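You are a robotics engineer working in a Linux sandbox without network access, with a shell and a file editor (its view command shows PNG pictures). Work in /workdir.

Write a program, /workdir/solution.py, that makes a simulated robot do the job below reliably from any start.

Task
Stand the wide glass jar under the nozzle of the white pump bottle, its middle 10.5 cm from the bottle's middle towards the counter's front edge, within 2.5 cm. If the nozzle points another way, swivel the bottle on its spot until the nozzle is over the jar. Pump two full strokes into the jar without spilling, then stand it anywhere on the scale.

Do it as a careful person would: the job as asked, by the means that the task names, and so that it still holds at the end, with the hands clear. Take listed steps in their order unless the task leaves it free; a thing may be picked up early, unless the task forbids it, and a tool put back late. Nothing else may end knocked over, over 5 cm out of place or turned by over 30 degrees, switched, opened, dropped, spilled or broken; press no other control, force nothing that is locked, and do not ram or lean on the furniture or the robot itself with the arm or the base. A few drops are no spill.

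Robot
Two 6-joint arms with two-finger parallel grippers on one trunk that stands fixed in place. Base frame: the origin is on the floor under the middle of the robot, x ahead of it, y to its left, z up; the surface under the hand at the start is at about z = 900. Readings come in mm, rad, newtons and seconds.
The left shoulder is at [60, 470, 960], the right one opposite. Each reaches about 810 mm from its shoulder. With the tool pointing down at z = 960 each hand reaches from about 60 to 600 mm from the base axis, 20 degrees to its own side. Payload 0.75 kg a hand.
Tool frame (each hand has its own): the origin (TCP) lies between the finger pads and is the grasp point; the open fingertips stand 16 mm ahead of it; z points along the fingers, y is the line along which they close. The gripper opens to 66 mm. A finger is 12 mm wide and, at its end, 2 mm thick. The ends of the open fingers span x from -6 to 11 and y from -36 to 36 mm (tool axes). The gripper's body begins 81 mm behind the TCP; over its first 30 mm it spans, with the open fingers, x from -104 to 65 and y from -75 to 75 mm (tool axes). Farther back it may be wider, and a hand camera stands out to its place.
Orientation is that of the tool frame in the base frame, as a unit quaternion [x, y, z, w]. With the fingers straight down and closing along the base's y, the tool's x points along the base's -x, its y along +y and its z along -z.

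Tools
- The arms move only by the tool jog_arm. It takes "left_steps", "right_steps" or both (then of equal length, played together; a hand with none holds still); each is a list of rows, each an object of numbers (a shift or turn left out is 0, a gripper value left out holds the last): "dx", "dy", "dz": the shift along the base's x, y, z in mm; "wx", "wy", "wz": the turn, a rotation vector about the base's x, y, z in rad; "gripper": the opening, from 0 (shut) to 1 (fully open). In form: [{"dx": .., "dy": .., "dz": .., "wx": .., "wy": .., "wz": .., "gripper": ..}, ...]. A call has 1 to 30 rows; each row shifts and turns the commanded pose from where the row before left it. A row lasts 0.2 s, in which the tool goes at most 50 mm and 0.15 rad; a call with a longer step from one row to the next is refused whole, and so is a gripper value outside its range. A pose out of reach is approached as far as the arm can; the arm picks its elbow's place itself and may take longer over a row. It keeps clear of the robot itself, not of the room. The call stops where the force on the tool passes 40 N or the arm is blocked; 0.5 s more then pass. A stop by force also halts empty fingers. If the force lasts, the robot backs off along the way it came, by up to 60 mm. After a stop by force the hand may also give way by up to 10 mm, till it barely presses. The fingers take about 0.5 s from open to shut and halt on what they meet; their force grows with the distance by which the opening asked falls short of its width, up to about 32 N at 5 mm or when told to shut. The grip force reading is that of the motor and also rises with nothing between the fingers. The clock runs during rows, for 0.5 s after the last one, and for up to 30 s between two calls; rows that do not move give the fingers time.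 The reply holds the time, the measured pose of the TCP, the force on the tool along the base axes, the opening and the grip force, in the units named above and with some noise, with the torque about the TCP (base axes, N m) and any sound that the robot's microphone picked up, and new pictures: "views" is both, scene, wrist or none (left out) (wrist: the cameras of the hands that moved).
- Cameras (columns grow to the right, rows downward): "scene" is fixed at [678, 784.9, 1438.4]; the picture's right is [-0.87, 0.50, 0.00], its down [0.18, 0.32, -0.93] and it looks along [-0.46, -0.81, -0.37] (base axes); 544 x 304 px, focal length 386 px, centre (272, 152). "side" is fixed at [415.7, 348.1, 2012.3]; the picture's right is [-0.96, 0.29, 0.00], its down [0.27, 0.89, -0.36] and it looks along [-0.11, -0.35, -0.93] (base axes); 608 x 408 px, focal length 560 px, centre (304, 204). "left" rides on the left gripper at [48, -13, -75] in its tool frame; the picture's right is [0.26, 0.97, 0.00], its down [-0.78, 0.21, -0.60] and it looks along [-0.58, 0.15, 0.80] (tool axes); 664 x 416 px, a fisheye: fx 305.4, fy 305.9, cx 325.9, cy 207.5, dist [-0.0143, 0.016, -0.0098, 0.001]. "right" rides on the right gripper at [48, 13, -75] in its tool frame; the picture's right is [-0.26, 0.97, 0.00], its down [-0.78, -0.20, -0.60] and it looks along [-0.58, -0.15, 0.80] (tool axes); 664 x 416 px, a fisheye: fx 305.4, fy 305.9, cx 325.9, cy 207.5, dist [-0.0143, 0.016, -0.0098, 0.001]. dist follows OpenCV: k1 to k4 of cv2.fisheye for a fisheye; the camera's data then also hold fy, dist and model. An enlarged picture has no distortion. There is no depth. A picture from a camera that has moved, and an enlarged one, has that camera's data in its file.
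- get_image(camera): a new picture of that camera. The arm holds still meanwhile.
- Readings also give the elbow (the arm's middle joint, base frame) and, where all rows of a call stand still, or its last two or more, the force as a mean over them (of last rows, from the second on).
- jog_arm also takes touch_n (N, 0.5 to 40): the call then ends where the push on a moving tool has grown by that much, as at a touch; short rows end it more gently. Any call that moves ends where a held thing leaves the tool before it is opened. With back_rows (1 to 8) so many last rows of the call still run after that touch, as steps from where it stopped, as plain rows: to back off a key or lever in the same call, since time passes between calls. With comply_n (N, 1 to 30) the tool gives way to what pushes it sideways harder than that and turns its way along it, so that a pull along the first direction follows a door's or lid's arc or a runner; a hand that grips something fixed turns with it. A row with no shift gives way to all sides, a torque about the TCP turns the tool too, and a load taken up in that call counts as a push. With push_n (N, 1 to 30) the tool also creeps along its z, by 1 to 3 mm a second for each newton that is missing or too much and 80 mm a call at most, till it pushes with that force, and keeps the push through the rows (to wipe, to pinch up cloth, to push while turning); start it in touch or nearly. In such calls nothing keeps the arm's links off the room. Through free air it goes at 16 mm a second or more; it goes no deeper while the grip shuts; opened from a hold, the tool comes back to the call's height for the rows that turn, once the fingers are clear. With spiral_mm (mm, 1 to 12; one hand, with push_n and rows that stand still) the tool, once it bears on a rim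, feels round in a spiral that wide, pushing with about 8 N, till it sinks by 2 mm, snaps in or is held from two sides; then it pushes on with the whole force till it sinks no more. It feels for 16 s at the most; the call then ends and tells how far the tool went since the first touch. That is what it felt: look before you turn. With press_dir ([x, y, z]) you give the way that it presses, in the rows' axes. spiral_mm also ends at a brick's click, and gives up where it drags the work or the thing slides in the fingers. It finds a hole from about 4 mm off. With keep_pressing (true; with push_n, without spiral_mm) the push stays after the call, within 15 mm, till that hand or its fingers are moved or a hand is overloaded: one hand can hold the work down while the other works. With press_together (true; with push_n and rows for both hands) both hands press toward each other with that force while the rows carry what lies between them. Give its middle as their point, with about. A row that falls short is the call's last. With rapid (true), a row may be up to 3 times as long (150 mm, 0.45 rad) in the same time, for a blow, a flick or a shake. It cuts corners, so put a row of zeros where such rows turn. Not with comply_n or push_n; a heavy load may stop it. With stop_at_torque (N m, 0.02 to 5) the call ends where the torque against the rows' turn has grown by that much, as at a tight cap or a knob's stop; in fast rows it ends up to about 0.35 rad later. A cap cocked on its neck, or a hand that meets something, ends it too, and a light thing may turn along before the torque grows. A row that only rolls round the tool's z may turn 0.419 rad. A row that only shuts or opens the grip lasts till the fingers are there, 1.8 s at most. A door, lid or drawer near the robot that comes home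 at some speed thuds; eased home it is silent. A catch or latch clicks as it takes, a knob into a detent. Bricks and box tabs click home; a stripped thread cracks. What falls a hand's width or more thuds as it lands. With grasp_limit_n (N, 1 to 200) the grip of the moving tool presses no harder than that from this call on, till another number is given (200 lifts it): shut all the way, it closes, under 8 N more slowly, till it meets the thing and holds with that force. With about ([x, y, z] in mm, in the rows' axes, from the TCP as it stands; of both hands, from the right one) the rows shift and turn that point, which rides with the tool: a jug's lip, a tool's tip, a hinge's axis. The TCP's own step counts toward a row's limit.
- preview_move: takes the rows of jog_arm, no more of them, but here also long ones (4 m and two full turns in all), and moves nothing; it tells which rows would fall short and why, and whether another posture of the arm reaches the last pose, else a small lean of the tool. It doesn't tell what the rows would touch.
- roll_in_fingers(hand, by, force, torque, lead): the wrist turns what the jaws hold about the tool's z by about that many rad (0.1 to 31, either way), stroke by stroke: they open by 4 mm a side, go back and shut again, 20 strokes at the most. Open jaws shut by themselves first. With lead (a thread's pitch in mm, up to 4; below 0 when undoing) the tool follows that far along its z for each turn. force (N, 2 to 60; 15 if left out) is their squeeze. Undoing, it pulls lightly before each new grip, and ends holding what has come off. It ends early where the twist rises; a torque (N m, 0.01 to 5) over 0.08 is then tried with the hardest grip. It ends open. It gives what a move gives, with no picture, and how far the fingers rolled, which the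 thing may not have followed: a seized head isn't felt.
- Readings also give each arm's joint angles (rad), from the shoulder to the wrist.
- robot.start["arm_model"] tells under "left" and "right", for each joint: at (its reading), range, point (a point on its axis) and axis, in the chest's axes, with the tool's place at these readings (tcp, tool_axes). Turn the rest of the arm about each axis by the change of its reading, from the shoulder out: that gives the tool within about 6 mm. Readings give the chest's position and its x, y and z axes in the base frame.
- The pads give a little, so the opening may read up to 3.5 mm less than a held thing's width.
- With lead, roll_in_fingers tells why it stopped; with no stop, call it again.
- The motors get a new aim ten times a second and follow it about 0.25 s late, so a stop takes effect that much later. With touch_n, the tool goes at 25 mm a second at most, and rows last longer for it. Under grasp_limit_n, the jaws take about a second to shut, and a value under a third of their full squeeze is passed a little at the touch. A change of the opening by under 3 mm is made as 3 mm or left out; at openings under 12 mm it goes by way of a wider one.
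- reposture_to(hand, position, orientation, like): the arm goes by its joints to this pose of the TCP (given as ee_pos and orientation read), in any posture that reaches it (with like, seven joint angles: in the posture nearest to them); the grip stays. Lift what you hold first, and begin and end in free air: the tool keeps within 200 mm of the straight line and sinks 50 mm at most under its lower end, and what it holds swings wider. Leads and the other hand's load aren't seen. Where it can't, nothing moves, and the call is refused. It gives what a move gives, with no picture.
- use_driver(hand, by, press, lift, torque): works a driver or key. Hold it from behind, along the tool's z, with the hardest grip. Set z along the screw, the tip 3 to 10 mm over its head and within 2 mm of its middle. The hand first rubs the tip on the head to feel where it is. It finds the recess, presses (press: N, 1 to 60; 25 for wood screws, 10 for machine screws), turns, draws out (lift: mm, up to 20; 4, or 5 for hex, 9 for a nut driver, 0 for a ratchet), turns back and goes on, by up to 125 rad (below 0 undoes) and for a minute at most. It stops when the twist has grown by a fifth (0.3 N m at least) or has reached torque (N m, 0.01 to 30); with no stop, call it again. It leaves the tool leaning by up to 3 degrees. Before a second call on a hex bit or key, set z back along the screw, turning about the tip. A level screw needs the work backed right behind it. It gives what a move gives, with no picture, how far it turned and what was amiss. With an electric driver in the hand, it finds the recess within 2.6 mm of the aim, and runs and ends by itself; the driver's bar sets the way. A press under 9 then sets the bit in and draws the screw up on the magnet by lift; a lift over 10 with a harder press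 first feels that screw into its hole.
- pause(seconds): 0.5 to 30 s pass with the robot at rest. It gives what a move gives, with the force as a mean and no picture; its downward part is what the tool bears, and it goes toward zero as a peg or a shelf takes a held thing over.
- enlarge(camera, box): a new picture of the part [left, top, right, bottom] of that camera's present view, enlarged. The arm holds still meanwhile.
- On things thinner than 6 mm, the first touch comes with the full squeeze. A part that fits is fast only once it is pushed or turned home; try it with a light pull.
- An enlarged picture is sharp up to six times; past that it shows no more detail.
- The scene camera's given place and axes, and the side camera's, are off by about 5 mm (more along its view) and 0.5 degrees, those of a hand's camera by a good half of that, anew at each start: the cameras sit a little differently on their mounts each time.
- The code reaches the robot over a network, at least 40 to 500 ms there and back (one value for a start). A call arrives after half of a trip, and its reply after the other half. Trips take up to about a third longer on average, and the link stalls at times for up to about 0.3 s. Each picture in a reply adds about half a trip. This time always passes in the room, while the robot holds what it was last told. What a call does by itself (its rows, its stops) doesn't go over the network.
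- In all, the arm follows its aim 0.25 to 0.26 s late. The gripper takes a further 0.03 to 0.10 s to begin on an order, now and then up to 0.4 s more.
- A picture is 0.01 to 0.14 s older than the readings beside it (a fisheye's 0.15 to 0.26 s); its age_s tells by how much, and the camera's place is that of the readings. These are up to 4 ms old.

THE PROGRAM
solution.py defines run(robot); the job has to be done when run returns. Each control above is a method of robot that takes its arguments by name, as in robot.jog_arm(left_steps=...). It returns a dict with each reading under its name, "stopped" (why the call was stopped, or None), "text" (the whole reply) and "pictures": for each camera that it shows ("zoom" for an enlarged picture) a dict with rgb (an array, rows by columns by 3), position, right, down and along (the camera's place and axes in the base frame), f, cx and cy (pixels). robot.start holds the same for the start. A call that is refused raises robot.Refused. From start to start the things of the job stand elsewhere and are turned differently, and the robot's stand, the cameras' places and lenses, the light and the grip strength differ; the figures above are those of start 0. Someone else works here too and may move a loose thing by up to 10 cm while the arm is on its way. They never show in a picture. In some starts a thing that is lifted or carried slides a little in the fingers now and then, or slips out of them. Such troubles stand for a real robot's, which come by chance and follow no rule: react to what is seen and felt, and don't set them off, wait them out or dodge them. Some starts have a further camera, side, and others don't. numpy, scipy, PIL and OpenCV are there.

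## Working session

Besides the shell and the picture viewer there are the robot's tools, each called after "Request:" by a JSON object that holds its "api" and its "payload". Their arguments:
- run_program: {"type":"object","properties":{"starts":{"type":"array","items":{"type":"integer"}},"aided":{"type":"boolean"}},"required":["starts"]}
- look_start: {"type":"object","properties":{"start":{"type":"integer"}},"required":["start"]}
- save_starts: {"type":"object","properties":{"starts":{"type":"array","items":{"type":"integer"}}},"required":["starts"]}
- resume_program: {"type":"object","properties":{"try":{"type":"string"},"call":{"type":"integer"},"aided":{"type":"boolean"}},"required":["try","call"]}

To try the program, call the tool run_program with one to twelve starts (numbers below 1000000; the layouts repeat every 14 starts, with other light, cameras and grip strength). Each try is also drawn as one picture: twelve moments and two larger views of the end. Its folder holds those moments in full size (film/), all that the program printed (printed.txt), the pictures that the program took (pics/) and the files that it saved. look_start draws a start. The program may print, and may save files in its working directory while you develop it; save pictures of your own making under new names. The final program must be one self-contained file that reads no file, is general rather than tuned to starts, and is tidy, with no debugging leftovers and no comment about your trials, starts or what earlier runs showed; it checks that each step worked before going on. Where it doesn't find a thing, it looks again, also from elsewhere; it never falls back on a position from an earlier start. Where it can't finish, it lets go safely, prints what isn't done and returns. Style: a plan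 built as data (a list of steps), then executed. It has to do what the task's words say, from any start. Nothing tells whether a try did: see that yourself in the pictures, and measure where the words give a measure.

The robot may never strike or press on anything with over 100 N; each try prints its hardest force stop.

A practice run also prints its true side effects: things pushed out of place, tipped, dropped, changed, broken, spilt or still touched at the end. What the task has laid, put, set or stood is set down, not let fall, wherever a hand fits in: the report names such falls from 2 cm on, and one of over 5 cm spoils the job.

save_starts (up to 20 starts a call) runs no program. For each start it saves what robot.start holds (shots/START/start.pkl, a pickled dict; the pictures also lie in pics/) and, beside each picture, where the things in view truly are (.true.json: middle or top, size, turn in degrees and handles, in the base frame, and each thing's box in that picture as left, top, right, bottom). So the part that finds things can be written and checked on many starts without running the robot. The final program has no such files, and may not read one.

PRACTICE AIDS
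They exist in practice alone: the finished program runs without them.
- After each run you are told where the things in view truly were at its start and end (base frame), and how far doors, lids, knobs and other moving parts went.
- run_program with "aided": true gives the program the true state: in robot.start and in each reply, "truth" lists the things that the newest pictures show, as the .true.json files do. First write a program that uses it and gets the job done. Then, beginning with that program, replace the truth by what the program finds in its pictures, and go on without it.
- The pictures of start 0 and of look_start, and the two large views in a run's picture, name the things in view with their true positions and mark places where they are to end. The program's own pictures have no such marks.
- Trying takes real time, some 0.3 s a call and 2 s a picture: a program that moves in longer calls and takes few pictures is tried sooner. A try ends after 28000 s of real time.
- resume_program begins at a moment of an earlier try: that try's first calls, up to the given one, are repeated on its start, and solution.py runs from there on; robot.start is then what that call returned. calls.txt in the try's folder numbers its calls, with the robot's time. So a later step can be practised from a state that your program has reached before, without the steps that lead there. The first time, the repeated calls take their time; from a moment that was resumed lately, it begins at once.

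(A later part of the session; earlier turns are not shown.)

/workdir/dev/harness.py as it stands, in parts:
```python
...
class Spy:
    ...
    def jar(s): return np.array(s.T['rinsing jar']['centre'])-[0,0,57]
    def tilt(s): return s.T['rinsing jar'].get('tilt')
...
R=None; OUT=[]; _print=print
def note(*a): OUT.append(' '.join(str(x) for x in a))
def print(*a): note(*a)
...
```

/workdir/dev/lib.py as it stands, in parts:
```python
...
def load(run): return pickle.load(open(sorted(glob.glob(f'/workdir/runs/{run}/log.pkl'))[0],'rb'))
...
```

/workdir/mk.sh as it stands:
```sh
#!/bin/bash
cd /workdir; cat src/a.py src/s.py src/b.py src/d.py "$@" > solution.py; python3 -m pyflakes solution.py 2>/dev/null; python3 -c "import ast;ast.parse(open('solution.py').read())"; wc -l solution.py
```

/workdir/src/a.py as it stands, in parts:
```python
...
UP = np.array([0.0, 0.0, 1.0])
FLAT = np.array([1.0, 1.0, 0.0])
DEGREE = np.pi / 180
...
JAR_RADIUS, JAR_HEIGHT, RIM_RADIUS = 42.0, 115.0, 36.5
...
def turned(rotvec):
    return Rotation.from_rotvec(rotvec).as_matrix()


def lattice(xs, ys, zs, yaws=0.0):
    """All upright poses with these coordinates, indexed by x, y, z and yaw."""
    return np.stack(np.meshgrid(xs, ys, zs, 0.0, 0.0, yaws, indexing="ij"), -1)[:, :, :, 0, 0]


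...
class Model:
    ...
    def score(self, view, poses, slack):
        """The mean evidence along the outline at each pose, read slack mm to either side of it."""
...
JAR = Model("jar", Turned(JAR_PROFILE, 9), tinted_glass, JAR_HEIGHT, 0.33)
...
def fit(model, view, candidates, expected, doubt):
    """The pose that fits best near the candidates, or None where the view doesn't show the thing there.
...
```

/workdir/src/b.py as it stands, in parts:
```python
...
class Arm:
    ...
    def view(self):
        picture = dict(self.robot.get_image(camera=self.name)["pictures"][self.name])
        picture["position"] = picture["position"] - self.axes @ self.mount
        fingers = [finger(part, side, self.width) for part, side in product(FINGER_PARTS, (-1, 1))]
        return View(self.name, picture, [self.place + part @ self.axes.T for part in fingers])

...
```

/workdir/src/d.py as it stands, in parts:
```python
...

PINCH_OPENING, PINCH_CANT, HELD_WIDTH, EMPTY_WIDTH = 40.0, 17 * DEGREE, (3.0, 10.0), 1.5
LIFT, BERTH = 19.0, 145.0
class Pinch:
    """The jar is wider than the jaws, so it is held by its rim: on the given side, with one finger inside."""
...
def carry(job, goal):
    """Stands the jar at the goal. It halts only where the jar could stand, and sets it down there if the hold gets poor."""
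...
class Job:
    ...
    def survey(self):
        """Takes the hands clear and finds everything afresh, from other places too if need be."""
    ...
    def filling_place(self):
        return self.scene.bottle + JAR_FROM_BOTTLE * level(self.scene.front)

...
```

```bash
cd /workdir; sed -i 's/40.0, 17 \* DEGREE/40.0, 14 * DEGREE/' src/d.py; ./mk.sh; cat dev/harness.py; cat dev/sh.sh; cat dev/mkturn.py; cat dev/x_edge.py
```

```text
848 solution.py


# ======== dev harness ========
import pickle as _pickle
np.set_printoptions(suppress=True,precision=1,linewidth=200)
class Spy:
    def __init__(s,robot):
        s._r=robot; s.start=robot.start; s.Refused=robot.Refused; s.log=[('start',{},robot.start)]; s.tag=''; s.T={}
        s._truth(robot.start)
    def _truth(s,r):
        for t in r.get('truth') or []: s.T[t['name']]=t
    def __getattr__(s,n):
        f=getattr(s._r,n)
        def call(**k):
            r=f(**k); s.log.append((s.tag+':'+n,k,r)); s._truth(r); return r
        return call
    def save(s): _pickle.dump(s.log,open('log.pkl','wb'))
    def jar(s): return np.array(s.T['rinsing jar']['centre'])-[0,0,57]
    def tilt(s): return s.T['rinsing jar'].get('tilt')
    def bottle(s): return np.array([*s.T['pouring medium pump']['handles'][0][:2],900])
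    def nozzle(s): P=s.T['pouring medium pump']; return np.degrees(bearing(np.array(P['centre'])-P['handles'][0]))%360
    def pan(s): return np.array(s.T['kitchen scale pan']['top'])
R=None; OUT=[]; _print=print
def note(*a): OUT.append(' '.join(str(x) for x in a))
def print(*a): note(*a)
def _wrap(owner,name,after=None,tag=None):
    f=owner[name] if isinstance(owner,dict) else getattr(owner,name)
    def g(*a,**k):
        old=R.tag; n=len(R.log)
        if tag: R.tag=tag
        try: r=f(*a,**k)
        finally: R.tag=old
        if after and R.T: after(r,n,*a,**k)
        return r
    if isinstance(owner,dict): owner[name]=g
    else: setattr(owner,name,g)
def _survey(r,n,job):
    if not r: return
    S=job.scene; note(f'  survey#{len(R.log)} jar',R.jar(),'tilt',R.tilt(),'bottle',R.bottle()[:2],'J-B true',(R.jar()-R.bottle())[:2],'seen',(S.jar-S.bottle)[:2],'J-pan true',(R.jar()-R.pan())[:2],'seen',(S.jar-S.pan)[:2],'nozzle %.0f/%.0f front %.0f'%(np.degrees(S.nozzle),R.nozzle(),np.degrees(S.front)),[len(f) for f in S.sightings.values()],np.degrees(S.tilt[:2]) if S.tilt.any() else '')
def _fit(p,n,model,view,c,e,d):
    if R.tag not in('survey',):
        t=R.jar() if model is JAR else R.bottle()
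        note(f'    fit#{len(R.log)}',model.name,'None' if p is None else f'{model.score(view,p,1):.2f} err {p[:3]-t} lean {np.degrees(p[3:5])} moved {(p-e)[:3]}')
def _stroke(r,n,arm,touch):
    rows=[]
    for t,k,x in R.log[n:]:
        P=[q for q in x.get('truth') or [] if q['name']=='pouring medium pump']; F=np.array(x[arm.name+'_contact_force'])
        rows.append(f"{touch-x[arm.name+'_ee_pos'][2]:.1f}/{P[0]['now'] if P else '?'}/{np.linalg.norm(F):.0f}")
    note('    stroke %.1f:'%r,arm.name,' '.join(rows),'q5 %.0f'%np.degrees(arm.angles[4]),'F',arm.force,'bottle',R.bottle()[:2])
_confirm=Survey.confirm
def _conf(s,model,views):
    poses={v.camera:p for v,p in s.sightings[model].items()}
    note('    confirm',model.name,{v.camera:round(float(model.score(v,poses[v.camera],2)),2) for v in views if v.camera in poses}); _confirm(s,model,views)
Survey.confirm=_conf
_wrap(Job,'survey',_survey,'survey'); _wrap(globals(),'fit',_fit); _wrap(globals(),'press_down',_stroke,'stroke'); _wrap(globals(),'turn_bottle',None,'turn')
_wrap(Pinch,'take',lambda r,n,p,f,t:note('    took',p.arm.name,p.side,round(p.pitch/DEGREE),'w',p.arm.width,R.jar(),R.tilt(),'hand-jar',p.arm.place-R.jar()),'take')
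def _down(r,n,p,h):
    hs=[]
    for t,k,x in R.log[:n][::-1]:
        if t.startswith('take'): break
        hs+=[f"{q['foot_top_z'][0]-900:.0f}/{q['tilt']}" for q in x.get('truth') or [] if q['name']=='rinsing jar']
    note('    down',' '.join(hs[::-1]),'z',np.array([x[p.arm.name+'_ee_pos'][2]-h for t,k,x in R.log[n:]]),R.jar(),R.tilt(),'w',p.arm.width)
_wrap(Pinch,'set_down',_down,'down'); _wrap(Pinch,'let_go',None,'letgo')
_run=run
def run(robot):
    global R
    R=Spy(robot)
    try: (globals().get('_main') or _run)(R)
    finally:
        R.save(); open('notes.txt','w').write('\n'.join(OUT)+'\n'); _print(OUT[-1])
#!/bin/bash
# short notes
for d in "$@"; do echo == $d; grep -v "Next\|fit#.* jar 0\|fit#.*pump head 0" $d/notes.txt | sed -e 's/J-pan true.*nozzle/nozzle/' -e 's/ *\([][]\) */\1/g' -e 's/  */ /g' | cut -c1-${W:-300}; done
import sys
d=open('/workdir/src/d.py').read()
f=d[d.index("def turn_bottle"):d.index("def swivel")]
f=f.replace("def turn_bottle","def turn_away").replace("np.sign(angle)","-np.sign(angle)").replace("sense * SWIVEL_END - angle","sense * SWIVEL_END")
open('/workdir/dev/x_turn.py','w').write("\n\n"+f+f'''
def _main(R):
    job=Job(R); sense=1 if R.jar()[1]>-165 else -1
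    for a in {sys.argv[1]}:
        job.survey(); R.tag='away'
        try: turn_away(job,sense*a*DEGREE)
        except Trouble as t: note('trouble',t)
        R.tag=''
    job.survey(); note('NOW THE JOB')
    _J=Job
    globals()['Job']=lambda robot: job
    _run(R)
''')


def _main(R):
    # experiment: let the jar fall on the scale's edge, then have it carried to the pan
    job=Job(R)
    for d in (12,30,3,22):
        job.survey(); sc=job.scene
        goal=sc.pan+[10,-(85+d),0]
        old=Pinch.set_down; Pinch.set_down=lambda *a: None
        try: carry(job,goal)
        except Trouble as t: note('trouble',t)
        Pinch.set_down=old
        R.pause(seconds=1); note('DROPPED',d,R.jar(),R.tilt(),'edge y',R.pan()[1]-85)
        for k in range(3):
            if not job.survey(): return
            if apart(job.scene.jar,job.scene.pan)<30: break
            try: carry(job,job.scene.pan)
            except Trouble as t: note('trouble',t)
```

Request:
{"api": "run_program", "payload": {"starts": [36,37]}}

```text
start 36: the program ran to its end; ended at 178 s after 124 calls; force stops 0; side effects: none; picture: runs/018_start36/film.png
truly, at the start (base frame, mm): rinsing jar middle [296.0, -162.0, 957.0], turned -1.0 degrees; supply counter top [490.0, 0.0, 900.0], turned -90.0 degrees; pouring medium pump middle [519.0, 15.0, 1114.0], slid to -0.0 (shut 0.0, open 20.0); kitchen scale pan top [368.0, 200.0, 918.0], turned -90.0 degrees; lid middle [418.0, 451.0, 1041.0], turned -98.0 degrees; lid middle [409.0, 356.0, 1041.0], turned -67.0 degrees; lid middle [440.0, 576.0, 1041.0], turned -93.0 degrees; large paint bottle middle [418.0, 451.0, 974.0], turned -98.0 degrees; large paint bottle middle [409.0, 356.0, 974.0], turned -67.0 degrees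; large paint bottle middle [440.0, 576.0, 974.0], turned -93.0 degrees; painting rag middle [531.0, -561.0, 901.0], its own corners [[360.0, -419.0, 902.0], [389.0, -721.0, 902.0], [692.0, -697.0, 901.0], [663.0, -396.0, 901.0]], 100% lying open; kitchen scale middle [350.0, 200.0, 909.0], turned -90.0 degrees; art brush middle [635.0, -319.0, 1026.0], turned -72.0 degrees; art brush middle [645.0, -312.0, 1026.0], turned -40.0 degrees; kitchen scale tare button middle [264.0, 145.0, 919.0], slid to -0.0 (shut 0.0, open 2.0); art brush middle [643.0, -285.0, 1024.0], turned 5.0 degrees
truly, at the end (base frame, mm): rinsing jar middle [361.0, 200.0, 975.0], turned 7.0 degrees; supply counter top [490.0, 0.0, 900.0], turned -90.0 degrees; pouring medium pump middle [519.0, 15.0, 1115.0], slid to -0.0 (shut 0.0, open 20.0); kitchen scale pan top [368.0, 200.0, 918.0], turned -90.0 degrees; lid middle [409.0, 356.0, 1041.0], turned -67.0 degrees; lid middle [418.0, 451.0, 1041.0], turned -98.0 degrees; large paint bottle middle [409.0, 356.0, 974.0], turned -67.0 degrees; large paint bottle middle [418.0, 451.0, 974.0], turned -98.0 degrees; kitchen scale tare button middle [264.0, 145.0, 919.0], slid to -0.0 (shut 0.0, open 2.0); kitchen scale middle [350.0, 200.0, 909.0], turned -90.0 degrees; lid middle [440.0, 576.0, 1041.0], turned -93.0 degrees; pouring medium bottle middle [536.0, 15.0, 991.0], turned -90.0 degrees; large paint bottle middle [440.0, 576.0, 974.0], turned -93.0 degrees
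truly, parts that move: pouring medium pump slides from 0 (shut) to 20 (open) mm: -0 at the start, -0 to 20 on the way, -0 at the end; kitchen scale tare button slides from 0 (shut) to 2 (open) mm: -0 at the start, -0 to -0 on the way, -0 at the end; top supply chest drawer slides from 0 (shut) to 475 (open) mm: 0 at the start, 0 to 0 on the way, 0 at the end
Next: stand the jar in front of the bottle.
Next: pump two full strokes.
Next: stand the jar on the scale.
The job is done.

start 37: the program ran to its end; ended at 167 s after 127 calls; force stops 0; side effects: none; picture: runs/018_start37/film.png
truly, at the start (base frame, mm): rinsing jar middle [387.0, -163.0, 957.0], turned -175.0 degrees; supply counter top [540.0, 0.0, 900.0], turned -90.0 degrees; pouring medium pump middle [558.0, 15.0, 1114.0], slid to -0.0 (shut 0.0, open 20.0); kitchen scale pan top [418.0, 207.0, 918.0], turned -90.0 degrees; lid middle [468.0, 458.0, 1041.0], turned -98.0 degrees; lid middle [459.0, 363.0, 1041.0], turned -67.0 degrees; lid middle [490.0, 584.0, 1041.0], turned -94.0 degrees; large paint bottle middle [468.0, 458.0, 974.0], turned -98.0 degrees; large paint bottle middle [459.0, 363.0, 974.0], turned -67.0 degrees; large paint bottle middle [490.0, 584.0, 974.0], turned -94.0 degrees; kitchen scale middle [400.0, 207.0, 909.0], turned -90.0 degrees; painting rag middle [581.0, -561.0, 901.0], its own corners [[410.0, -419.0, 902.0], [439.0, -721.0, 902.0], [742.0, -697.0, 901.0], [713.0, -396.0, 901.0]], 100% lying open; kitchen scale tare button middle [314.0, 152.0, 919.0], slid to -0.0 (shut 0.0, open 2.0); art brush middle [685.0, -319.0, 1026.0], turned -72.0 degrees; art brush middle [695.0, -312.0, 1026.0], turned -40.0 degrees
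truly, at the end (base frame, mm): rinsing jar middle [410.0, 210.0, 975.0], turned -165.0 degrees; supply counter top [540.0, 0.0, 900.0], turned -90.0 degrees; pouring medium pump middle [558.0, 15.0, 1115.0], slid to -0.0 (shut 0.0, open 20.0); kitchen scale pan top [418.0, 207.0, 918.0], turned -90.0 degrees; lid middle [459.0, 363.0, 1041.0], turned -67.0 degrees; lid middle [468.0, 458.0, 1041.0], turned -98.0 degrees; large paint bottle middle [459.0, 363.0, 974.0], turned -67.0 degrees; kitchen scale tare button middle [314.0, 152.0, 919.0], slid to -0.0 (shut 0.0, open 2.0); kitchen scale middle [400.0, 207.0, 909.0], turned -90.0 degrees; large paint bottle middle [468.0, 458.0, 974.0], turned -98.0 degrees; lid middle [490.0, 584.0, 1041.0], turned -94.0 degrees
truly, parts that move: pouring medium pump slides from 0 (shut) to 20 (open) mm: -0 at the start, -0 to 20 on the way, -0 at the end; kitchen scale tare button slides from 0 (shut) to 2 (open) mm: -0 at the start, -0 to -0 on the way, -0 at the end; top supply chest drawer slides from 0 (shut) to 475 (open) mm: 0 at the start, 0 to 0 on the way, 0 at the end
Next: stand the jar in front of the bottle.
Next: pump two full strokes.
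Next: stand the jar on the scale.
The job is done.
```

View /workdir/runs/018_start36/film.png

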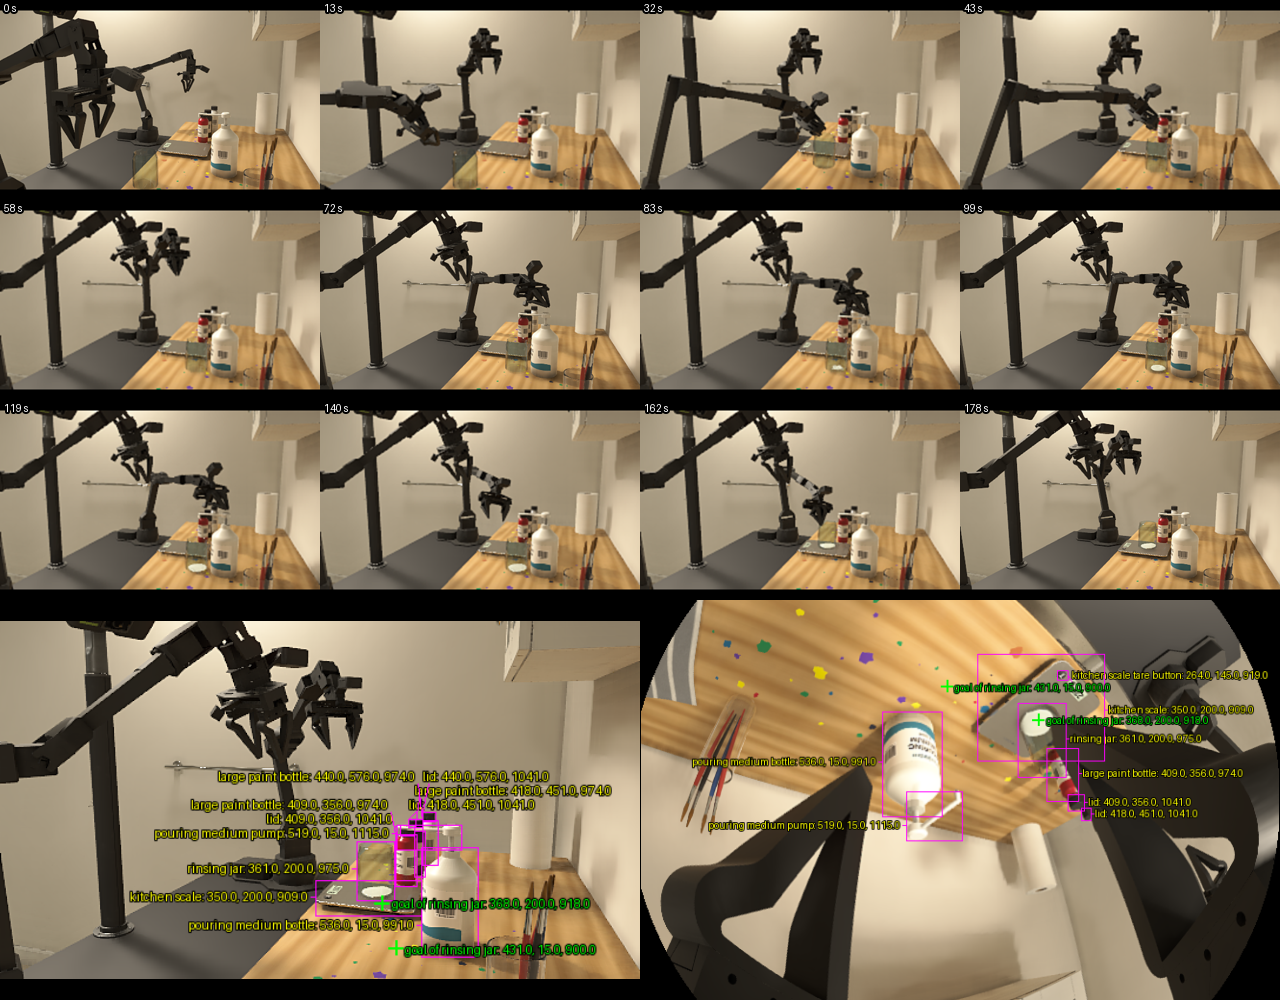

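```bash
cd /workdir; cp solution.py dev/fallback_v1.py; ls runs/018_start36 runs/018_start36/film | head -40; head -50 runs/018_start36/calls.txt | cut -c1-200
```

```text
runs/018_start36:
calls.txt
film
film.png
pics
printed.txt
solution.py

runs/018_start36/film:
00_0s.png
01_13s.png
02_32s.png
03_43s.png
04_58s.png
05_72s.png
06_83s.png
07_99s.png
08_119s.png
09_140s.png
10_162s.png
11_178s.png
1 3.0 s jog_arm
2 6.0 s jog_arm
3 6.2 s get_image
4 6.4 s get_image
5 6.7 s get_image
6 6.9 s get_image
7 13.4 s jog_arm
8 15.1 s jog_arm
9 15.2 s get_image
10 18.0 s jog_arm
11 18.2 s get_image
12 20.8 s jog_arm
13 20.9 s get_image
14 23.1 s jog_arm
15 24.5 s jog_arm
16 26.4 s jog_arm
17 28.3 s jog_arm
18 30.0 s jog_arm
19 31.7 s jog_arm
20 31.8 s get_image
21 32.0 s get_image
22 32.3 s get_image
23 34.2 s jog_arm
24 35.9 s jog_arm
25 37.0 s jog_arm
26 38.1 s jog_arm
27 39.4 s jog_arm
28 41.0 s jog_arm
29 43.4 s jog_arm
30 45.3 s jog_arm
31 46.8 s jog_arm
32 49.0 s jog_arm
33 50.7 s jog_arm
34 50.9 s get_image
35 51.2 s get_image
36 51.5 s get_image
37 51.7 s get_image
38 58.0 s jog_arm
39 61.3 s jog_arm
40 61.5 s get_image
41 64.1 s jog_arm
42 64.3 s get_image
43 66.9 s jog_arm
44 67.1 s get_image
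45 69.0 s jog_arm
46 70.1 s jog_arm
47 71.4 s jog_arm
48 71.6 s get_image
49 71.9 s get_image
50 72.1 s get_image
```

```bash
cd /workdir; python3 - <<'E'
import pickle
L=pickle.load(open('runs/017_start33/log.pkl','rb'))
for t,k,x in L[60:400:40]:
    for q in x.get('truth') or []:
        if q['name']=='rinsing jar': print(t,q)
E
W=260 dev/sh.sh runs/015_start28 runs/014_start33 runs/014_start32 | grep -v confirm
```

```text
take:jog_arm {'name': 'rinsing jar', 'centre': [293.0, -170.0, 957.0], 'size': [84.0, 84.0, 115.0], 'yaw': -90.0, 'tilt': 0, 'foot_top_z': [900.0, 1015.0]}
turn:jog_arm {'name': 'rinsing jar', 'centre': [432.0, 19.0, 957.0], 'size': [84.0, 84.0, 115.0], 'yaw': -95.0, 'tilt': 0, 'foot_top_z': [900.0, 1015.0]}
take:get_image {'name': 'rinsing jar', 'centre': [409.0, -4.0, 957.0], 'size': [84.0, 84.0, 115.0], 'yaw': -97.0, 'tilt': 0, 'foot_top_z': [900.0, 1015.0]}
down:jog_arm {'name': 'rinsing jar', 'centre': [411.0, 7.0, 962.0], 'size': [84.0, 84.0, 115.0], 'yaw': -89.0, 'tilt': 9, 'foot_top_z': [898.0, 1027.0]}
survey:get_image {'name': 'rinsing jar', 'centre': [410.0, 1.0, 957.0], 'size': [84.0, 84.0, 115.0], 'yaw': -95.0, 'tilt': 0, 'foot_top_z': [900.0, 1015.0]}
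down:jog_arm {'name': 'rinsing jar', 'centre': [410.0, 10.0, 960.0], 'size': [84.0, 84.0, 115.0], 'yaw': -95.0, 'tilt': 3, 'foot_top_z': [899.0, 1021.0]}
:jog_arm {'name': 'rinsing jar', 'centre': [407.0, 7.0, 957.0], 'size': [84.0, 84.0, 115.0], 'yaw': -97.0, 'tilt': 0, 'foot_top_z': [900.0, 1015.0]}
:jog_arm {'name': 'rinsing jar', 'centre': [407.0, 7.0, 957.0], 'size': [84.0, 84.0, 115.0], 'yaw': -97.0, 'tilt': 0, 'foot_top_z': [900.0, 1015.0]}
survey:get_image {'name': 'rinsing jar', 'centre': [358.0, 198.0, 975.0], 'size': [84.0, 84.0, 115.0], 'yaw': -92.0, 'tilt': 0, 'foot_top_z': [918.0, 1033.0]}
== runs/015_start28
 survey#7 jar[291. -170. 900.]tilt 0 bottle[520. -13.]J-B true[-229. -157.]seen[-231.6 -158.4]nozzle 180/180 front 181[4, 4, 3]
 took right 1 45 w 3.9[286. -174. 902.]2 hand-jar[-28.8 12.9 115.3]
 down 11/1 16/1 17/1 15/1 16/1 16/1 16/1 16/1 15/1 z[4.1 0.1 0. 0.1][415. -14. 901.]1 w 3.5
 survey#37 jar[415. -14. 900.]tilt 0 bottle[520. -13.]J-B true[-105. -1.]seen[-105.9 0.8]nozzle 177/180 front 181[4, 4, 3]
 stroke 22.5: right -9.6/-0.0/9 -0.5/-0.0/9 4.0/3.3/11 6.0/5.1/8 9.9/8.7/19 12.4/10.9/14 14.5/12.6/21 16.2/14.1/24 18.7/16.6/23 20.2/18.1/24 22.4/20.0/30 22.5/20.0/32 22.4/20.0/33 q5 22 F[-4.8 -3.9 32.2]bottle[520. -13.]
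 stroke 21.3: right -11.3/-0.0/9 -10.6/-0.0/14 -8.7/-0.0/10 -4.4/-0.0/5 2.8/2.0/9 5.6/4.8/9 8.7/7.7/16 12.0/10.8/12 14.0/13.1/22 15.3/14.2/18 17.7/16.5/22 20.2/19.0/23 21.1/20.0/30 21.3/20.0/36 q5 21 F[1.1 2.3 36.4]bottle[520. -13.]
 survey#93 jar[415. -14. 900.]tilt 0 bottle[520. -13.]J-B true[-105. -1.]seen[-105.1 -0.3]nozzle 177/180 front 181[4, 4, 3]
 took left -1 45 w 4.3[409. -16. 901.]0 hand-jar[-27.9 -9. 125.]
That did not work: the left arm stopped in row 1 (left hand): the held thing left the tool; the commanded pose is now the measured one.
 survey#117 jar[326. -25. 900.]tilt 0 bottle[520. -13.]J-B true[-194. -12.]seen[-194.8 -13.4]nozzle 177/180 front 180[4, 4, 3]
 took left -1 45 w 4.7[323. -25. 901.]0 hand-jar[-26.8 -11.2 118.1]
 down 9/2 34/3 36/3 36/3 36/3 36/3 40/3 34/3 z[4.9 1.9 1.2 1.4][349. 205. 920.]2 w 4.7
 survey#149 jar[349. 203. 918.]tilt 0 bottle[520. -13.]J-B true[-171. 216.]seen[-171.9 217.]nozzle 177/180 front 180[4, 4, 3]
The job is done.
== runs/014_start33
 survey#7 jar[293. -170. 900.]tilt 0 bottle[522. 19.]J-B true[-229. -189.]seen[-231.6 -190.6]nozzle 177/180 front 180[4, 4, 3]
 took right 1 45 w 6.3[291. -168. 902.]2 hand-jar[-29.1 17.3 121.2]
 down 5/4 11/3 10/2 10/3 9/2 z[4.7 3.3 1.6 0.6 1.][422. 25. 901.]0 w 5.7
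 survey#35 jar[421. 25. 900.]tilt 0 bottle[522. 19.]J-B true[-101. 6.]seen[-101.4 5.9]nozzle 180/180 front 180[4, 4, 3]
 stroke 20.9: -14.7/-0.0/9 -3.5/-0.0/9 1.1/1.6/7 5.5/5.4/16 7.7/7.6/10 10.3/10.1/21 12.0/11.6/15 14.0/13.4/23 15.9/15.2/24 17.8/17.1/27 20.4/19.1/29 20.9/20.0/33 20.8/20.0/36 -5.1/-0.0/15 -19.5/-0.0/10 bottle[522. 19.]
 stroke 21.1: -13.4/-0.0/18 -11.4/-0.0/3 -4.9/-0.0/11 -0.8/0.4/10 2.2/2.9/12 5.6/6.1/15 7.8/8.3/17 9.7/10.2/19 12.0/12.3/21 14.7/14.8/24 16.5/16.5/27 18.2/18.2/29 20.6/20.0/32 20.8/20.0/34 21.1/20.0/35 -11.1/-0.0/10 -13.4/-0.0/10 bottle[522. 19.]
 survey#91 jar[421. 25. 900.]tilt 0 bottle[522. 19.]J-B true[-101. 6.]seen[-100.3 5.4]nozzle 180/180 front 180[4, 4, 3]
 took left -1 45 w 5.7[418. 28. 901.]1 hand-jar[-27.3 -21.2 111.4]
 down 6/4 31/4 32/4 34/4 30/4 35/4 29/4 z[4.9 3.8 3.6][347. 201. 920.]3 w 5.0
 survey#119 jar[347. 198. 918.]tilt 0 bottle[522. 19.]J-B true[-175. 179.]seen[-176.4 180.1]nozzle 180/180 front 180[4, 4, 3]
The job is done.
== runs/014_start32
 survey#7 jar[325. -120. 900.]tilt 0 bottle[552. 35.]J-B true[-227. -155.]seen[-227.2 -159.1]nozzle 183/180 front 181[4, 4, 3]
 took right 1 45 w 5.9[322. -120. 901.]1 hand-jar[-28.2 18.5 118.1]
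 down 9/2 13/2 12/3 11/2 11/2 z[4.1 3.4 4.][447. 35. 902.]2 w 5.9
 survey#35 jar[447. 38. 900.]tilt 0 bottle[552. 35.]J-B true[-105. 3.]seen[-105.2 1.8]nozzle 183/180 front 181[4, 4, 3]
 stroke 20.9: -13.1/-0.0/9 -5.7/-0.0/8 1.9/2.3/13 4.5/4.8/11 8.4/8.4/16 11.0/10.7/16 13.7/13.4/15 18.7/18.2/23 19.9/19.4/21 20.8/20.0/29 20.9/20.0/29 -12.7/-0.0/20 -18.0/-0.0/17 bottle[552. 35.]
 stroke 20.7: -6.3/-0.0/13 -3.9/-0.0/16 -2.1/-0.0/9 1.6/2.9/12 4.9/5.8/14 7.4/8.1/16 12.2/12.6/10 14.5/14.8/22 15.8/16.1/20 18.8/18.7/19 20.3/20.0/29 20.6/20.0/32 20.7/20.0/30 -6.4/-0.0/12 -10.3/-0.0/6 bottle[552. 35.]
 survey#91 jar[447. 38. 900.]tilt 0 bottle[552. 35.]J-B true[-105. 3.]seen[-104.5 1.8]nozzle 183/180 front 181[4, 4, 3]
 took left -1 45 w 4.4[445. 37. 901.]1 hand-jar[-29.3 -18.6 121.2]
 down 10/1 30/2 36/2 31/2 35/1 36/2 34/1 z[4.5 0.9 -0.2 0.][384. 246. 919.]2 w 4.2
 survey#121 jar[384. 248. 918.]tilt 0 bottle[552. 35.]J-B true[-168. 213.]seen[-167. 213.]nozzle 183/180 front 181[3, 4, 3]
The job is done.
```

```bash
cd /workdir; cat > dev/x_cant.py <<'E'


def _main(R):
    job=Job(R); job.survey()
    home=job.filling_place()+[-25,-140,0]
    old=Pinch.set_down; info={}
    oldtake=Pinch.take
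    def take(p,foot,tilt):
        r=oldtake(p,foot,tilt); info['foot'],info['lean']=r; info['bias']=r[0]-foot; info['grip']=p.arm.pose; info['p']=p; return r
    Pinch.take=take
    def sd(p,h):
        arm=p.arm
        Rm=arm.axes@info['grip'][1].T
        rim=arm.place+Rm@(info['foot']+JAR_HEIGHT*UP-info['grip'][0])
        exp=np.r_[rim-JAR_HEIGHT*UP,Rotation.from_matrix(Rm@info['lean']).as_rotvec()*FLAT]
        R.tag='survey'
        try:
            v=arm.view()
            cands=lattice([-4,0,4],[-4,0,4],[-8,-4,0,4])+exp
            cands=np.array([cands+np.r_[0,0,0,a,b,0]*DEGREE for a in(-8,-4,0,4,8) for b in (-8,-4,0,4,8)])
            q=fit(JAR,v,cands,exp,[6,6,8,6*DEGREE,6*DEGREE,0])
            if q is not None:
                foot=q[:3]+JAR_HEIGHT*UP-turned(q[3:])@info['lean'].T@(JAR_HEIGHT*UP)
                info['pred']=foot-info['bias']; info['sc']=JAR.score(v,q,1); info['dl']=np.degrees(q[3:5]-Rotation.from_matrix(info['lean']).as_rotvec()[:2])
        finally: R.tag=''
        info['tilt']=R.tilt(); info['w']=arm.width
        old(p,h)
    Pinch.set_down=sd
    for i,c in enumerate((8,8,11,11,14,14,17,17,5,5)):
        globals()['PINCH_CANT']=c*DEGREE
        goal=job.filling_place()+[-15,0,0] if i%2==0 else home
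        seen=job.scene.jar-R.jar(); info.clear()
        arms=job.arms
        if i%4==2 and False: job.arms=arms[:1]
        try: carry(job,goal)
        except Trouble as t: note('trouble',t)
        job.arms=arms
        job.survey()
        if 'w' in info: note('CANT',c,info['p'].arm.name,info['p'].side,'w',info['w'],'tilt',info['tilt'],'miss',(R.jar()+seen-goal)[:2],'pred',(info.get('pred',np.zeros(3)*np.nan)-goal)[:2],'dl',info.get('dl'),'sc %.2f'%info.get('sc',0))
E
./mk.sh dev/harness.py dev/x_cant.py
```

```text
957 solution.py
```

Request:
{"api": "run_program", "payload": {"starts": [33,32,38], "aided": true}}

```text
start 33: the program ran to its end; ended at 433 s after 294 calls; force stops 0; side effects: none; picture: runs/019_start33/film.png
truly, at the start (base frame, mm): rinsing jar middle [293.0, -170.0, 957.0], turned -90.0 degrees; supply counter top [490.0, 0.0, 900.0], turned -90.0 degrees; pouring medium pump middle [505.0, 19.0, 1114.0], slid to -0.0 (shut 0.0, open 20.0); kitchen scale pan top [351.0, 200.0, 918.0], turned -90.0 degrees; lid middle [401.0, 451.0, 1041.0], turned -98.0 degrees; lid middle [392.0, 356.0, 1041.0], turned -67.0 degrees; lid middle [423.0, 576.0, 1041.0], turned -94.0 degrees; large paint bottle middle [401.0, 451.0, 974.0], turned -98.0 degrees; large paint bottle middle [392.0, 356.0, 974.0], turned -67.0 degrees; large paint bottle middle [423.0, 576.0, 974.0], turned -94.0 degrees; painting rag middle [531.0, -561.0, 901.0], its own corners [[360.0, -419.0, 902.0], [389.0, -721.0, 902.0], [692.0, -697.0, 901.0], [663.0, -396.0, 901.0]], 100% lying open; kitchen scale middle [333.0, 200.0, 909.0], turned -90.0 degrees; art brush middle [635.0, -319.0, 1026.0], turned -72.0 degrees; art brush middle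 [645.0, -312.0, 1026.0], turned -40.0 degrees; kitchen scale tare button middle [247.0, 145.0, 919.0], slid to -0.0 (shut 0.0, open 2.0); art brush middle [643.0, -285.0, 1024.0], turned 5.0 degrees
truly, at the end (base frame, mm): rinsing jar middle [406.0, -117.0, 957.0], turned -108.0 degrees; supply counter top [490.0, 0.0, 900.0], turned -90.0 degrees; pouring medium pump middle [505.0, 19.0, 1114.0], slid to -0.0 (shut 0.0, open 20.0); kitchen scale pan top [351.0, 200.0, 918.0], turned -90.0 degrees; lid middle [392.0, 356.0, 1041.0], turned -67.0 degrees; kitchen scale tare button middle [247.0, 145.0, 919.0], slid to -0.0 (shut 0.0, open 2.0); kitchen scale middle [333.0, 200.0, 909.0], turned -90.0 degrees; large paint bottle middle [392.0, 356.0, 974.0], turned -67.0 degrees; lid middle [401.0, 451.0, 1041.0], turned -98.0 degrees; pouring medium bottle middle [522.0, 19.0, 991.0], turned -90.0 degrees; large paint bottle middle [401.0, 451.0, 974.0], turned -98.0 degrees; art brush middle [635.0, -319.0, 1026.0], turned -72.0 degrees; art brush middle [643.0, -285.0, 1024.0], turned 5.0 degrees; art brush middle [645.0, -312.0, 1026.0], turned -40.0 degrees; art brush middle [650.0, -295.0, 1026.0], turned 8.0 degrees
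truly, parts that move: pouring medium pump slides from 0 (shut) to 20 (open) mm: -0 at the start, -0 to -0 on the way, -0 at the end; kitchen scale tare button slides from 0 (shut) to 2 (open) mm: -0 at the start, -0 to -0 on the way, -0 at the end; top supply chest drawer slides from 0 (shut) to 475 (open) mm: 0 at the start, 0 to 0 on the way, 0 at the end
CANT 5 right 1 w 4.4 tilt 3 miss [11.7  2.5] pred [ 9.3 -0.5] dl [ 0.4 -2.8] sc 0.40

start 32: the program ran to its end; ended at 345 s after 262 calls; force stops 0; side effects: none; picture: runs/019_start32/film.png
truly, at the start (base frame, mm): rinsing jar middle [325.0, -120.0, 957.0], turned -90.0 degrees; supply counter top [490.0, 50.0, 900.0], turned -90.0 degrees; pouring medium pump middle [535.0, 35.0, 1114.0], slid to -0.0 (shut 0.0, open 20.0); kitchen scale pan top [383.0, 250.0, 918.0], turned -90.0 degrees; lid middle [433.0, 501.0, 1041.0], turned -98.0 degrees; lid middle [424.0, 406.0, 1041.0], turned -67.0 degrees; large paint bottle middle [433.0, 501.0, 974.0], turned -98.0 degrees; large paint bottle middle [424.0, 406.0, 974.0], turned -67.0 degrees; lid middle [455.0, 626.0, 1041.0], turned -94.0 degrees; large paint bottle middle [455.0, 626.0, 974.0], turned -94.0 degrees; kitchen scale middle [365.0, 250.0, 909.0], turned -90.0 degrees; painting rag middle [531.0, -511.0, 901.0], its own corners [[360.0, -369.0, 902.0], [389.0, -671.0, 902.0], [692.0, -647.0, 901.0], [663.0, -346.0, 901.0]], 100% lying open; kitchen scale tare button middle [279.0, 195.0, 919.0], slid to -0.0 (shut 0.0, open 2.0); art brush middle [635.0, -269.0, 1026.0], turned -72.0 degrees; art brush middle [645.0, -262.0, 1026.0], turned -40.0 degrees; art brush middle [650.0, -245.0, 1026.0], turned 8.0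 degrees
truly, at the end (base frame, mm): rinsing jar middle [430.0, -109.0, 957.0], turned -105.0 degrees; supply counter top [490.0, 50.0, 900.0], turned -90.0 degrees; pouring medium pump middle [535.0, 35.0, 1114.0], slid to -0.0 (shut 0.0, open 20.0); kitchen scale pan top [383.0, 250.0, 918.0], turned -90.0 degrees; lid middle [424.0, 406.0, 1041.0], turned -67.0 degrees; kitchen scale tare button middle [279.0, 195.0, 919.0], slid to -0.0 (shut 0.0, open 2.0); kitchen scale middle [365.0, 250.0, 909.0], turned -90.0 degrees; large paint bottle middle [424.0, 406.0, 974.0], turned -67.0 degrees; lid middle [433.0, 501.0, 1041.0], turned -98.0 degrees; pouring medium bottle middle [552.0, 35.0, 991.0], turned -90.0 degrees; art brush middle [635.0, -269.0, 1026.0], turned -72.0 degrees; art brush middle [643.0, -235.0, 1024.0], turned 5.0 degrees; art brush middle [645.0, -262.0, 1026.0], turned -40.0 degrees; art brush middle [650.0, -245.0, 1026.0], turned 8.0 degrees
truly, parts that move: pouring medium pump slides from 0 (shut) to 20 (open) mm: -0 at the start, -0 to -0 on the way, -0 at the end; kitchen scale tare button slides from 0 (shut) to 2 (open) mm: -0 at the start, -0 to -0 on the way, -0 at the end; top supply chest drawer slides from 0 (shut) to 475 (open) mm: 0 at the start, 0 to 0 on the way, 0 at the end
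CANT 5 right 1 w 5.7 tilt 4 miss [ 6.2 -3.2] pred [  5.7 -10. ] dl [-4.6 -1.1] sc 0.36

start 38: the program ran to its end; ended at 400 s after 300 calls; force stops 0; side effects: none; picture: runs/019_start38/film.png
truly, at the start (base frame, mm): rinsing jar middle [341.0, -110.0, 957.0], turned -174.0 degrees; supply counter top [490.0, 50.0, 900.0], turned -90.0 degrees; pouring medium pump middle [500.0, 45.0, 1114.0], slid to -0.0 (shut 0.0, open 20.0); kitchen scale pan top [368.0, 250.0, 918.0], turned -90.0 degrees; lid middle [418.0, 501.0, 1041.0], turned -98.0 degrees; lid middle [409.0, 406.0, 1041.0], turned -67.0 degrees; large paint bottle middle [418.0, 501.0, 974.0], turned -98.0 degrees; large paint bottle middle [409.0, 406.0, 974.0], turned -67.0 degrees; lid middle [440.0, 626.0, 1041.0], turned -93.0 degrees; large paint bottle middle [440.0, 626.0, 974.0], turned -93.0 degrees; kitchen scale middle [350.0, 250.0, 909.0], turned -90.0 degrees; painting rag middle [531.0, -511.0, 901.0], its own corners [[360.0, -369.0, 902.0], [389.0, -671.0, 902.0], [692.0, -647.0, 901.0], [663.0, -346.0, 901.0]], 100% lying open; kitchen scale tare button middle [264.0, 195.0, 919.0], slid to -0.0 (shut 0.0, open 2.0); art brush middle [635.0, -269.0, 1026.0], turned -72.0 degrees; art brush middle [645.0, -262.0, 1026.0], turned -40.0 degrees; top supply chest drawer middle [475.0, -403.0, 779.0], slid to 0.0 (shut 0.0, open 475.0)
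truly, at the end (base frame, mm): rinsing jar middle [403.0, -100.0, 957.0], turned 158.0 degrees; supply counter top [490.0, 50.0, 900.0], turned -90.0 degrees; pouring medium pump middle [500.0, 45.0, 1114.0], slid to -0.0 (shut 0.0, open 20.0); kitchen scale pan top [368.0, 250.0, 918.0], turned -90.0 degrees; lid middle [409.0, 406.0, 1041.0], turned -67.0 degrees; kitchen scale tare button middle [264.0, 195.0, 919.0], slid to -0.0 (shut 0.0, open 2.0); kitchen scale middle [350.0, 250.0, 909.0], turned -90.0 degrees; large paint bottle middle [409.0, 406.0, 974.0], turned -67.0 degrees; pouring medium bottle middle [517.0, 45.0, 991.0], turned -90.0 degrees; lid middle [418.0, 501.0, 1041.0], turned -98.0 degrees; art brush middle [635.0, -269.0, 1026.0], turned -72.0 degrees; art brush middle [643.0, -235.0, 1024.0], turned 5.0 degrees; art brush middle [645.0, -262.0, 1026.0], turned -40.0 degrees
truly, parts that move: pouring medium pump slides from 0 (shut) to 20 (open) mm: -0 at the start, -0 to -0 on the way, -0 at the end; kitchen scale tare button slides from 0 (shut) to 2 (open) mm: -0 at the start, -0 to -0 on the way, -0 at the end; top supply chest drawer slides from 0 (shut) to 475 (open) mm: 0 at the start, 0 to 0 on the way, 0 at the end
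CANT 5 right 1 w 5.2 tilt 5 miss [13.6 -5.7] pred [nan nan] dl None sc 0.00
```

```bash
cd /workdir; for d in runs/019_*; do echo == $d; grep -h "CANT\|trouble\|down\|took" $d/notes.txt | cut -c1-170; done
```

```text
== runs/019_start32
    took right 1 45 w 5.2 [ 323. -126.  903.] 3 hand-jar [-31.7  21.1 115.6]
    down 24/4 20/4 20/4 21/4 20/4 20/4 20/4 20/4 20/4 z [ 1.2 -2.9 -3.  -2.8] [437.  31. 902.] 3 w 5.0
CANT 8 right 1 w 5.0 tilt 4 miss [ 5.8 -7.3] pred [11.9  2.2] dl [ 2.4 -5.6] sc 0.34
trouble the jar is not where it was
trouble the jar is not where it was
    took right 1 45 w 6.3 [458. -46. 901.] 1 hand-jar [-26.   24.9 117.7]
    down 21/2 19/2 19/2 19/2 19/2 23/2 23/2 z [ 4.8  0.9 -2.6 -3.5 -2.5] [ 419. -105.  902.] 1 w 6.3
CANT 11 right 1 w 6.3 tilt 2 miss [-4.8  0.2] pred [-1.9 -3.3] dl [-0.6  0.6] sc 0.35
    took right 1 45 w 5.9 [ 419. -104.  900.] 0 hand-jar [-24.5  22.8 117.8]
    down 16/3 16/3 17/2 17/2 17/2 17/2 16/2 16/2 z [ 2.5  0.6 -0.   1.5] [433.  36. 903.] 2 w 5.9
CANT 14 right 1 w 5.7 tilt 2 miss [-0.7  0.8] pred [nan nan] dl None sc 0.00
    took right 1 45 w 6.3 [433.  39. 901.] 0 hand-jar [-27.8  21.7 117.9]
    down 17/2 17/2 21/3 21/3 21/3 21/3 21/4 17/4 17/4 z [ 0.7 -0.8 -1.2  1.3] [ 423. -101.  905.] 3 w 6.1
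CANT 14 right 1 w 6.1 tilt 4 miss [-1.   8.2] pred [-4.3  0.1] dl [1.9 1.5] sc 0.35
    took right 1 45 w 5.9 [422. -96. 901.] 0 hand-jar [-25.1  23.1 116.8]
    down 11/6 11/6 12/5 12/5 13/5 13/5 12/5 12/5 z [3.6 2.8 3.2] [429.  39. 903.] 5 w 5.5
CANT 17 right 1 w 5.5 tilt 5 miss [-7.1  7.1] pred [nan nan] dl None sc 0.00
trouble the jar is not where it was
    took left -1 45 w 4.4 [427.  42. 901.] 1 hand-jar [-30.6 -21.1 120.4]
    down 15/4 15/4 15/4 15/4 20/4 21/4 z [ 2.1 -1.1 -1.  -0.7] [433.  39. 903.] 4 w 4.2
CANT 5 left -1 w 4.2 tilt 4 miss [2.3 6.1] pred [9.9 2. ] dl [ 0.4 -4.6] sc 0.37
    took right 1 45 w 5.9 [437.  41. 902.] 3 hand-jar [-31.8  22.7 118.3]
    down 17/4 22/4 23/4 23/4 23/4 23/4 25/4 24/4 z [ 5.2  1.4 -3.  -4.6 -4.5 -3.9] [ 426. -107.  904.] 5 w 5.7
CANT 5 right 1 w 5.7 tilt 4 miss [ 6.2 -3.2] pred [  5.7 -10. ] dl [-4.6 -1.1] sc 0.36
== runs/019_start33
trouble the jar is not where it was
    took right 1 45 w 4.2 [ 356. -128.  902.] 3 hand-jar [-30.7  19.8 122.9]
    down 16/3 16/3 17/3 17/3 19/4 19/3 z [ 4.5  1.2 -0.2 -0.4  0.5] [ 399. -119.  904.] 4 w 4.2
CANT 8 right 1 w 4.2 tilt 3 miss [7.1 0.4] pred [11.4  0.7] dl [ 1.1 -3.9] sc 0.35
    took right 1 45 w 4.2 [ 397. -121.  903.] 5 hand-jar [-30.2  23.5 120.6]
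    down 21/5 15/5 17/5 17/5 17/5 17/5 18/7 18/6 z [ 3.1 -1.5 -1.5 -1.2] [413.  21. 904.] 7 w 3.8
CANT 11 right 1 w 3.8 tilt 6 miss [15. -1.] pred [ 8.8 -0.5] dl [ 0.4 -4.3] sc 0.37
    took right 1 45 w 4.6 [417.  20. 902.] 2 hand-jar [-29.6  18.2 122.4]
    down 14/4 16/5 19/5 18/5 18/5 18/5 17/5 17/5 z [7.  3.3 0.5 0.4 1.2] [ 403. -115.  904.] 6 w 3.8
CANT 11 right 1 w 4.0 tilt 5 miss [11.5  7.5] pred [5.6 1.4] dl [ 1.2 -3.3] sc 0.35
    took right 1 45 w 3.6 [ 401. -108.  901.] 0 hand-jar [-25.8  17.8 127.4]
    down 7/4 12/3 12/3 12/3 12/3 12/3 12/3 12/3 z [5.5 3.9 3.5 3.9] [401.  25. 902.] 2 w 3.1
CANT 14 right 1 w 3.1 tilt 3 miss [-4.1  5.9] pred [nan nan] dl None sc 0.00
    took right 1 45 w 4.4 [397.  26. 903.] 3 hand-jar [-31.9  18.1 120.9]
    down 20/4 11/4 18/4 18/4 18/4 18/4 17/4 17/4 z [5.  1.4 1.1 1.2] [ 398. -114.  903.] 4 w 3.8
CANT 14 right 1 w 4.0 tilt 4 miss [5.  9.5] pred [nan nan] dl None sc 0.00
    took right 1 45 w 4.2 [ 397. -107.  901.] 1 hand-jar [-25.7  18.1 123.4]
    down 10/3 15/4 12/3 12/3 13/3 13/3 14/3 14/3 z [3.9 2.5 2.  2. ] [396.  21. 902.] 3 w 4.0
CANT 17 right 1 w 4.0 tilt 3 miss [-7.7  2.7] pred [nan nan] dl None sc 0.00
    took right 1 45 w 4.2 [393.  26. 902.] 2 hand-jar [-29.9  15.6 122.9]
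    down 13/1 19/2 19/2 19/2 19/2 19/2 19/2 18/3 18/3 z [ 2.5  0.5 -0.7 -0.4] [ 394. -113.  901.] 2 w 4.0
CANT 17 right 1 w 4.0 tilt 3 miss [-1.7  8.2] pred [nan nan] dl None sc 0.00
    took right 1 45 w 4.2 [ 391. -109.  903.] 4 hand-jar [-31.9  23.1 121.9]
    down 14/5 17/5 15/6 15/6 15/6 16/6 15/6 16/6 z [3.9 0.9 1.  1.2] [412.  21. 904.] 6 w 4.2
CANT 5 right 1 w 4.2 tilt 6 miss [12.8 -1.3] pred [nan nan] dl None sc 0.00
    took right 1 45 w 4.4 [417.  17. 902.] 3 hand-jar [-33.5  21.1 122.8]
    down 15/3 17/3 19/3 19/3 19/3 19/3 18/3 18/3 z [5.5 1.3 1.2 1.2] [ 401. -116.  903.] 4 w 4.2
CANT 5 right 1 w 4.4 tilt 3 miss [11.7  2.5] pred [ 9.3 -0.5] dl [ 0.4 -2.8] sc 0.40
== runs/019_start38
    took right 1 45 w 3.6 [ 341. -117.  903.] 3 hand-jar [-29.7  21.9 109.1]
    down 18/3 19/4 17/3 19/3 19/3 19/3 19/3 18/3 18/3 z [ 1.4 -1.1 -1.1  1.7] [406.  43. 906.] 3 w 4.0
CANT 8 right 1 w 3.6 tilt 3 miss [ 8.8 -5.5] pred [11.   0.8] dl [-0.1 -3.2] sc 0.34
trouble the jar is not where it was
    took left -1 45 w 4.0 [319.  51. 901.] 1 hand-jar [-28.3  -7.4 122.7]
    down 10/1 10/1 10/1 10/1 10/1 14/1 14/1 z [4.  3.7 3.8] [404.  35. 901.] 1 w 4.4
CANT 11 left -1 w 4.4 tilt 1 miss [  3.2 -11. ] pred [ 0.6 -4.7] dl [-0.   1.5] sc 0.34
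    took right 1 45 w 4.8 [406.  29. 902.] 2 hand-jar [-30.9  20.8 106. ]
    down 17/4 13/5 19/5 20/5 20/5 20/5 20/5 19/5 z [7.8 2.8 0.6 0.4 0.3] [399. -96. 904.] 6 w 4.0
CANT 11 right 1 w 4.0 tilt 5 miss [13.3  1.6] pred [nan nan] dl None sc 0.00
    took right 1 45 w 4.4 [400. -97. 902.] 2 hand-jar [-28.7  25.8 106.5]
    down 11/3 19/5 17/4 16/4 16/4 16/4 16/4 16/4 16/4 z [ 2.9  0.1 -0.3 -0.3] [400.  53. 903.] 3 w 4.0
CANT 14 right 1 w 4.0 tilt 4 miss [0.1 8.4] pred [nan nan] dl None sc 0.00
    took right 1 45 w 5.2 [398.  51. 901.] 1 hand-jar [-30.   17.9 108.2]
    down 11/5 14/5 18/6 18/6 18/6 18/6 17/6 17/6 z [5.9 3.7 3.6 3. ] [394. -94. 904.] 6 w 4.4
CANT 14 right 1 w 4.4 tilt 6 miss [7.2 5. ] pred [nan nan] dl None sc 0.00
    took right 1 45 w 5.6 [394. -92. 901.] 1 hand-jar [-28.7  24.7 107.6]
    down 0/9 13/10 9/10 10/10 10/10 10/10 10/10 10/10 10/10 z [4.7 4.  4.1] [397.  57. 906.] 9 w 4.4
CANT 17 right 1 w 4.4 tilt 10 miss [-4.2 21. ] pred [nan nan] dl None sc 0.00
    took right 1 45 w 5.6 [395.  66. 901.] 0 hand-jar [-29.9  18.3 107.1]
    down -2/7 11/7 12/8 14/8 14/7 15/7 15/7 14/7 14/7 z [6.9 6.5 6.1] [397. -88. 905.] 7 w 4.4
CANT 17 right 1 w 4.4 tilt 7 miss [ 7.2 14.7] pred [nan nan] dl None sc 0.00
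    took right 1 45 w 5.2 [397. -91. 904.] 5 hand-jar [-30.3  24.6 104.9]
    down 22/5 18/5 20/6 20/6 20/6 20/6 20/5 21/5 z [ 2.4 -1.8 -3.7 -4.  -3.2] [404.  42. 905.] 5 w 5.2
CANT 5 right 1 w 5.2 tilt 5 miss [ 7.8 -7.3] pred [nan nan] dl None sc 0.00
    took right 1 45 w 5.2 [417.  35. 903.] 4 hand-jar [-32.5  20.7 107.8]
    down 15/5 16/5 19/5 19/5 19/5 19/5 19/5 19/5 z [6.5 2.4 0.8 0.8 0.9] [398. -97. 904.] 5 w 5.2
CANT 5 right 1 w 5.2 tilt 5 miss [13.6 -5.7] pred [nan nan] dl None sc 0.00
```

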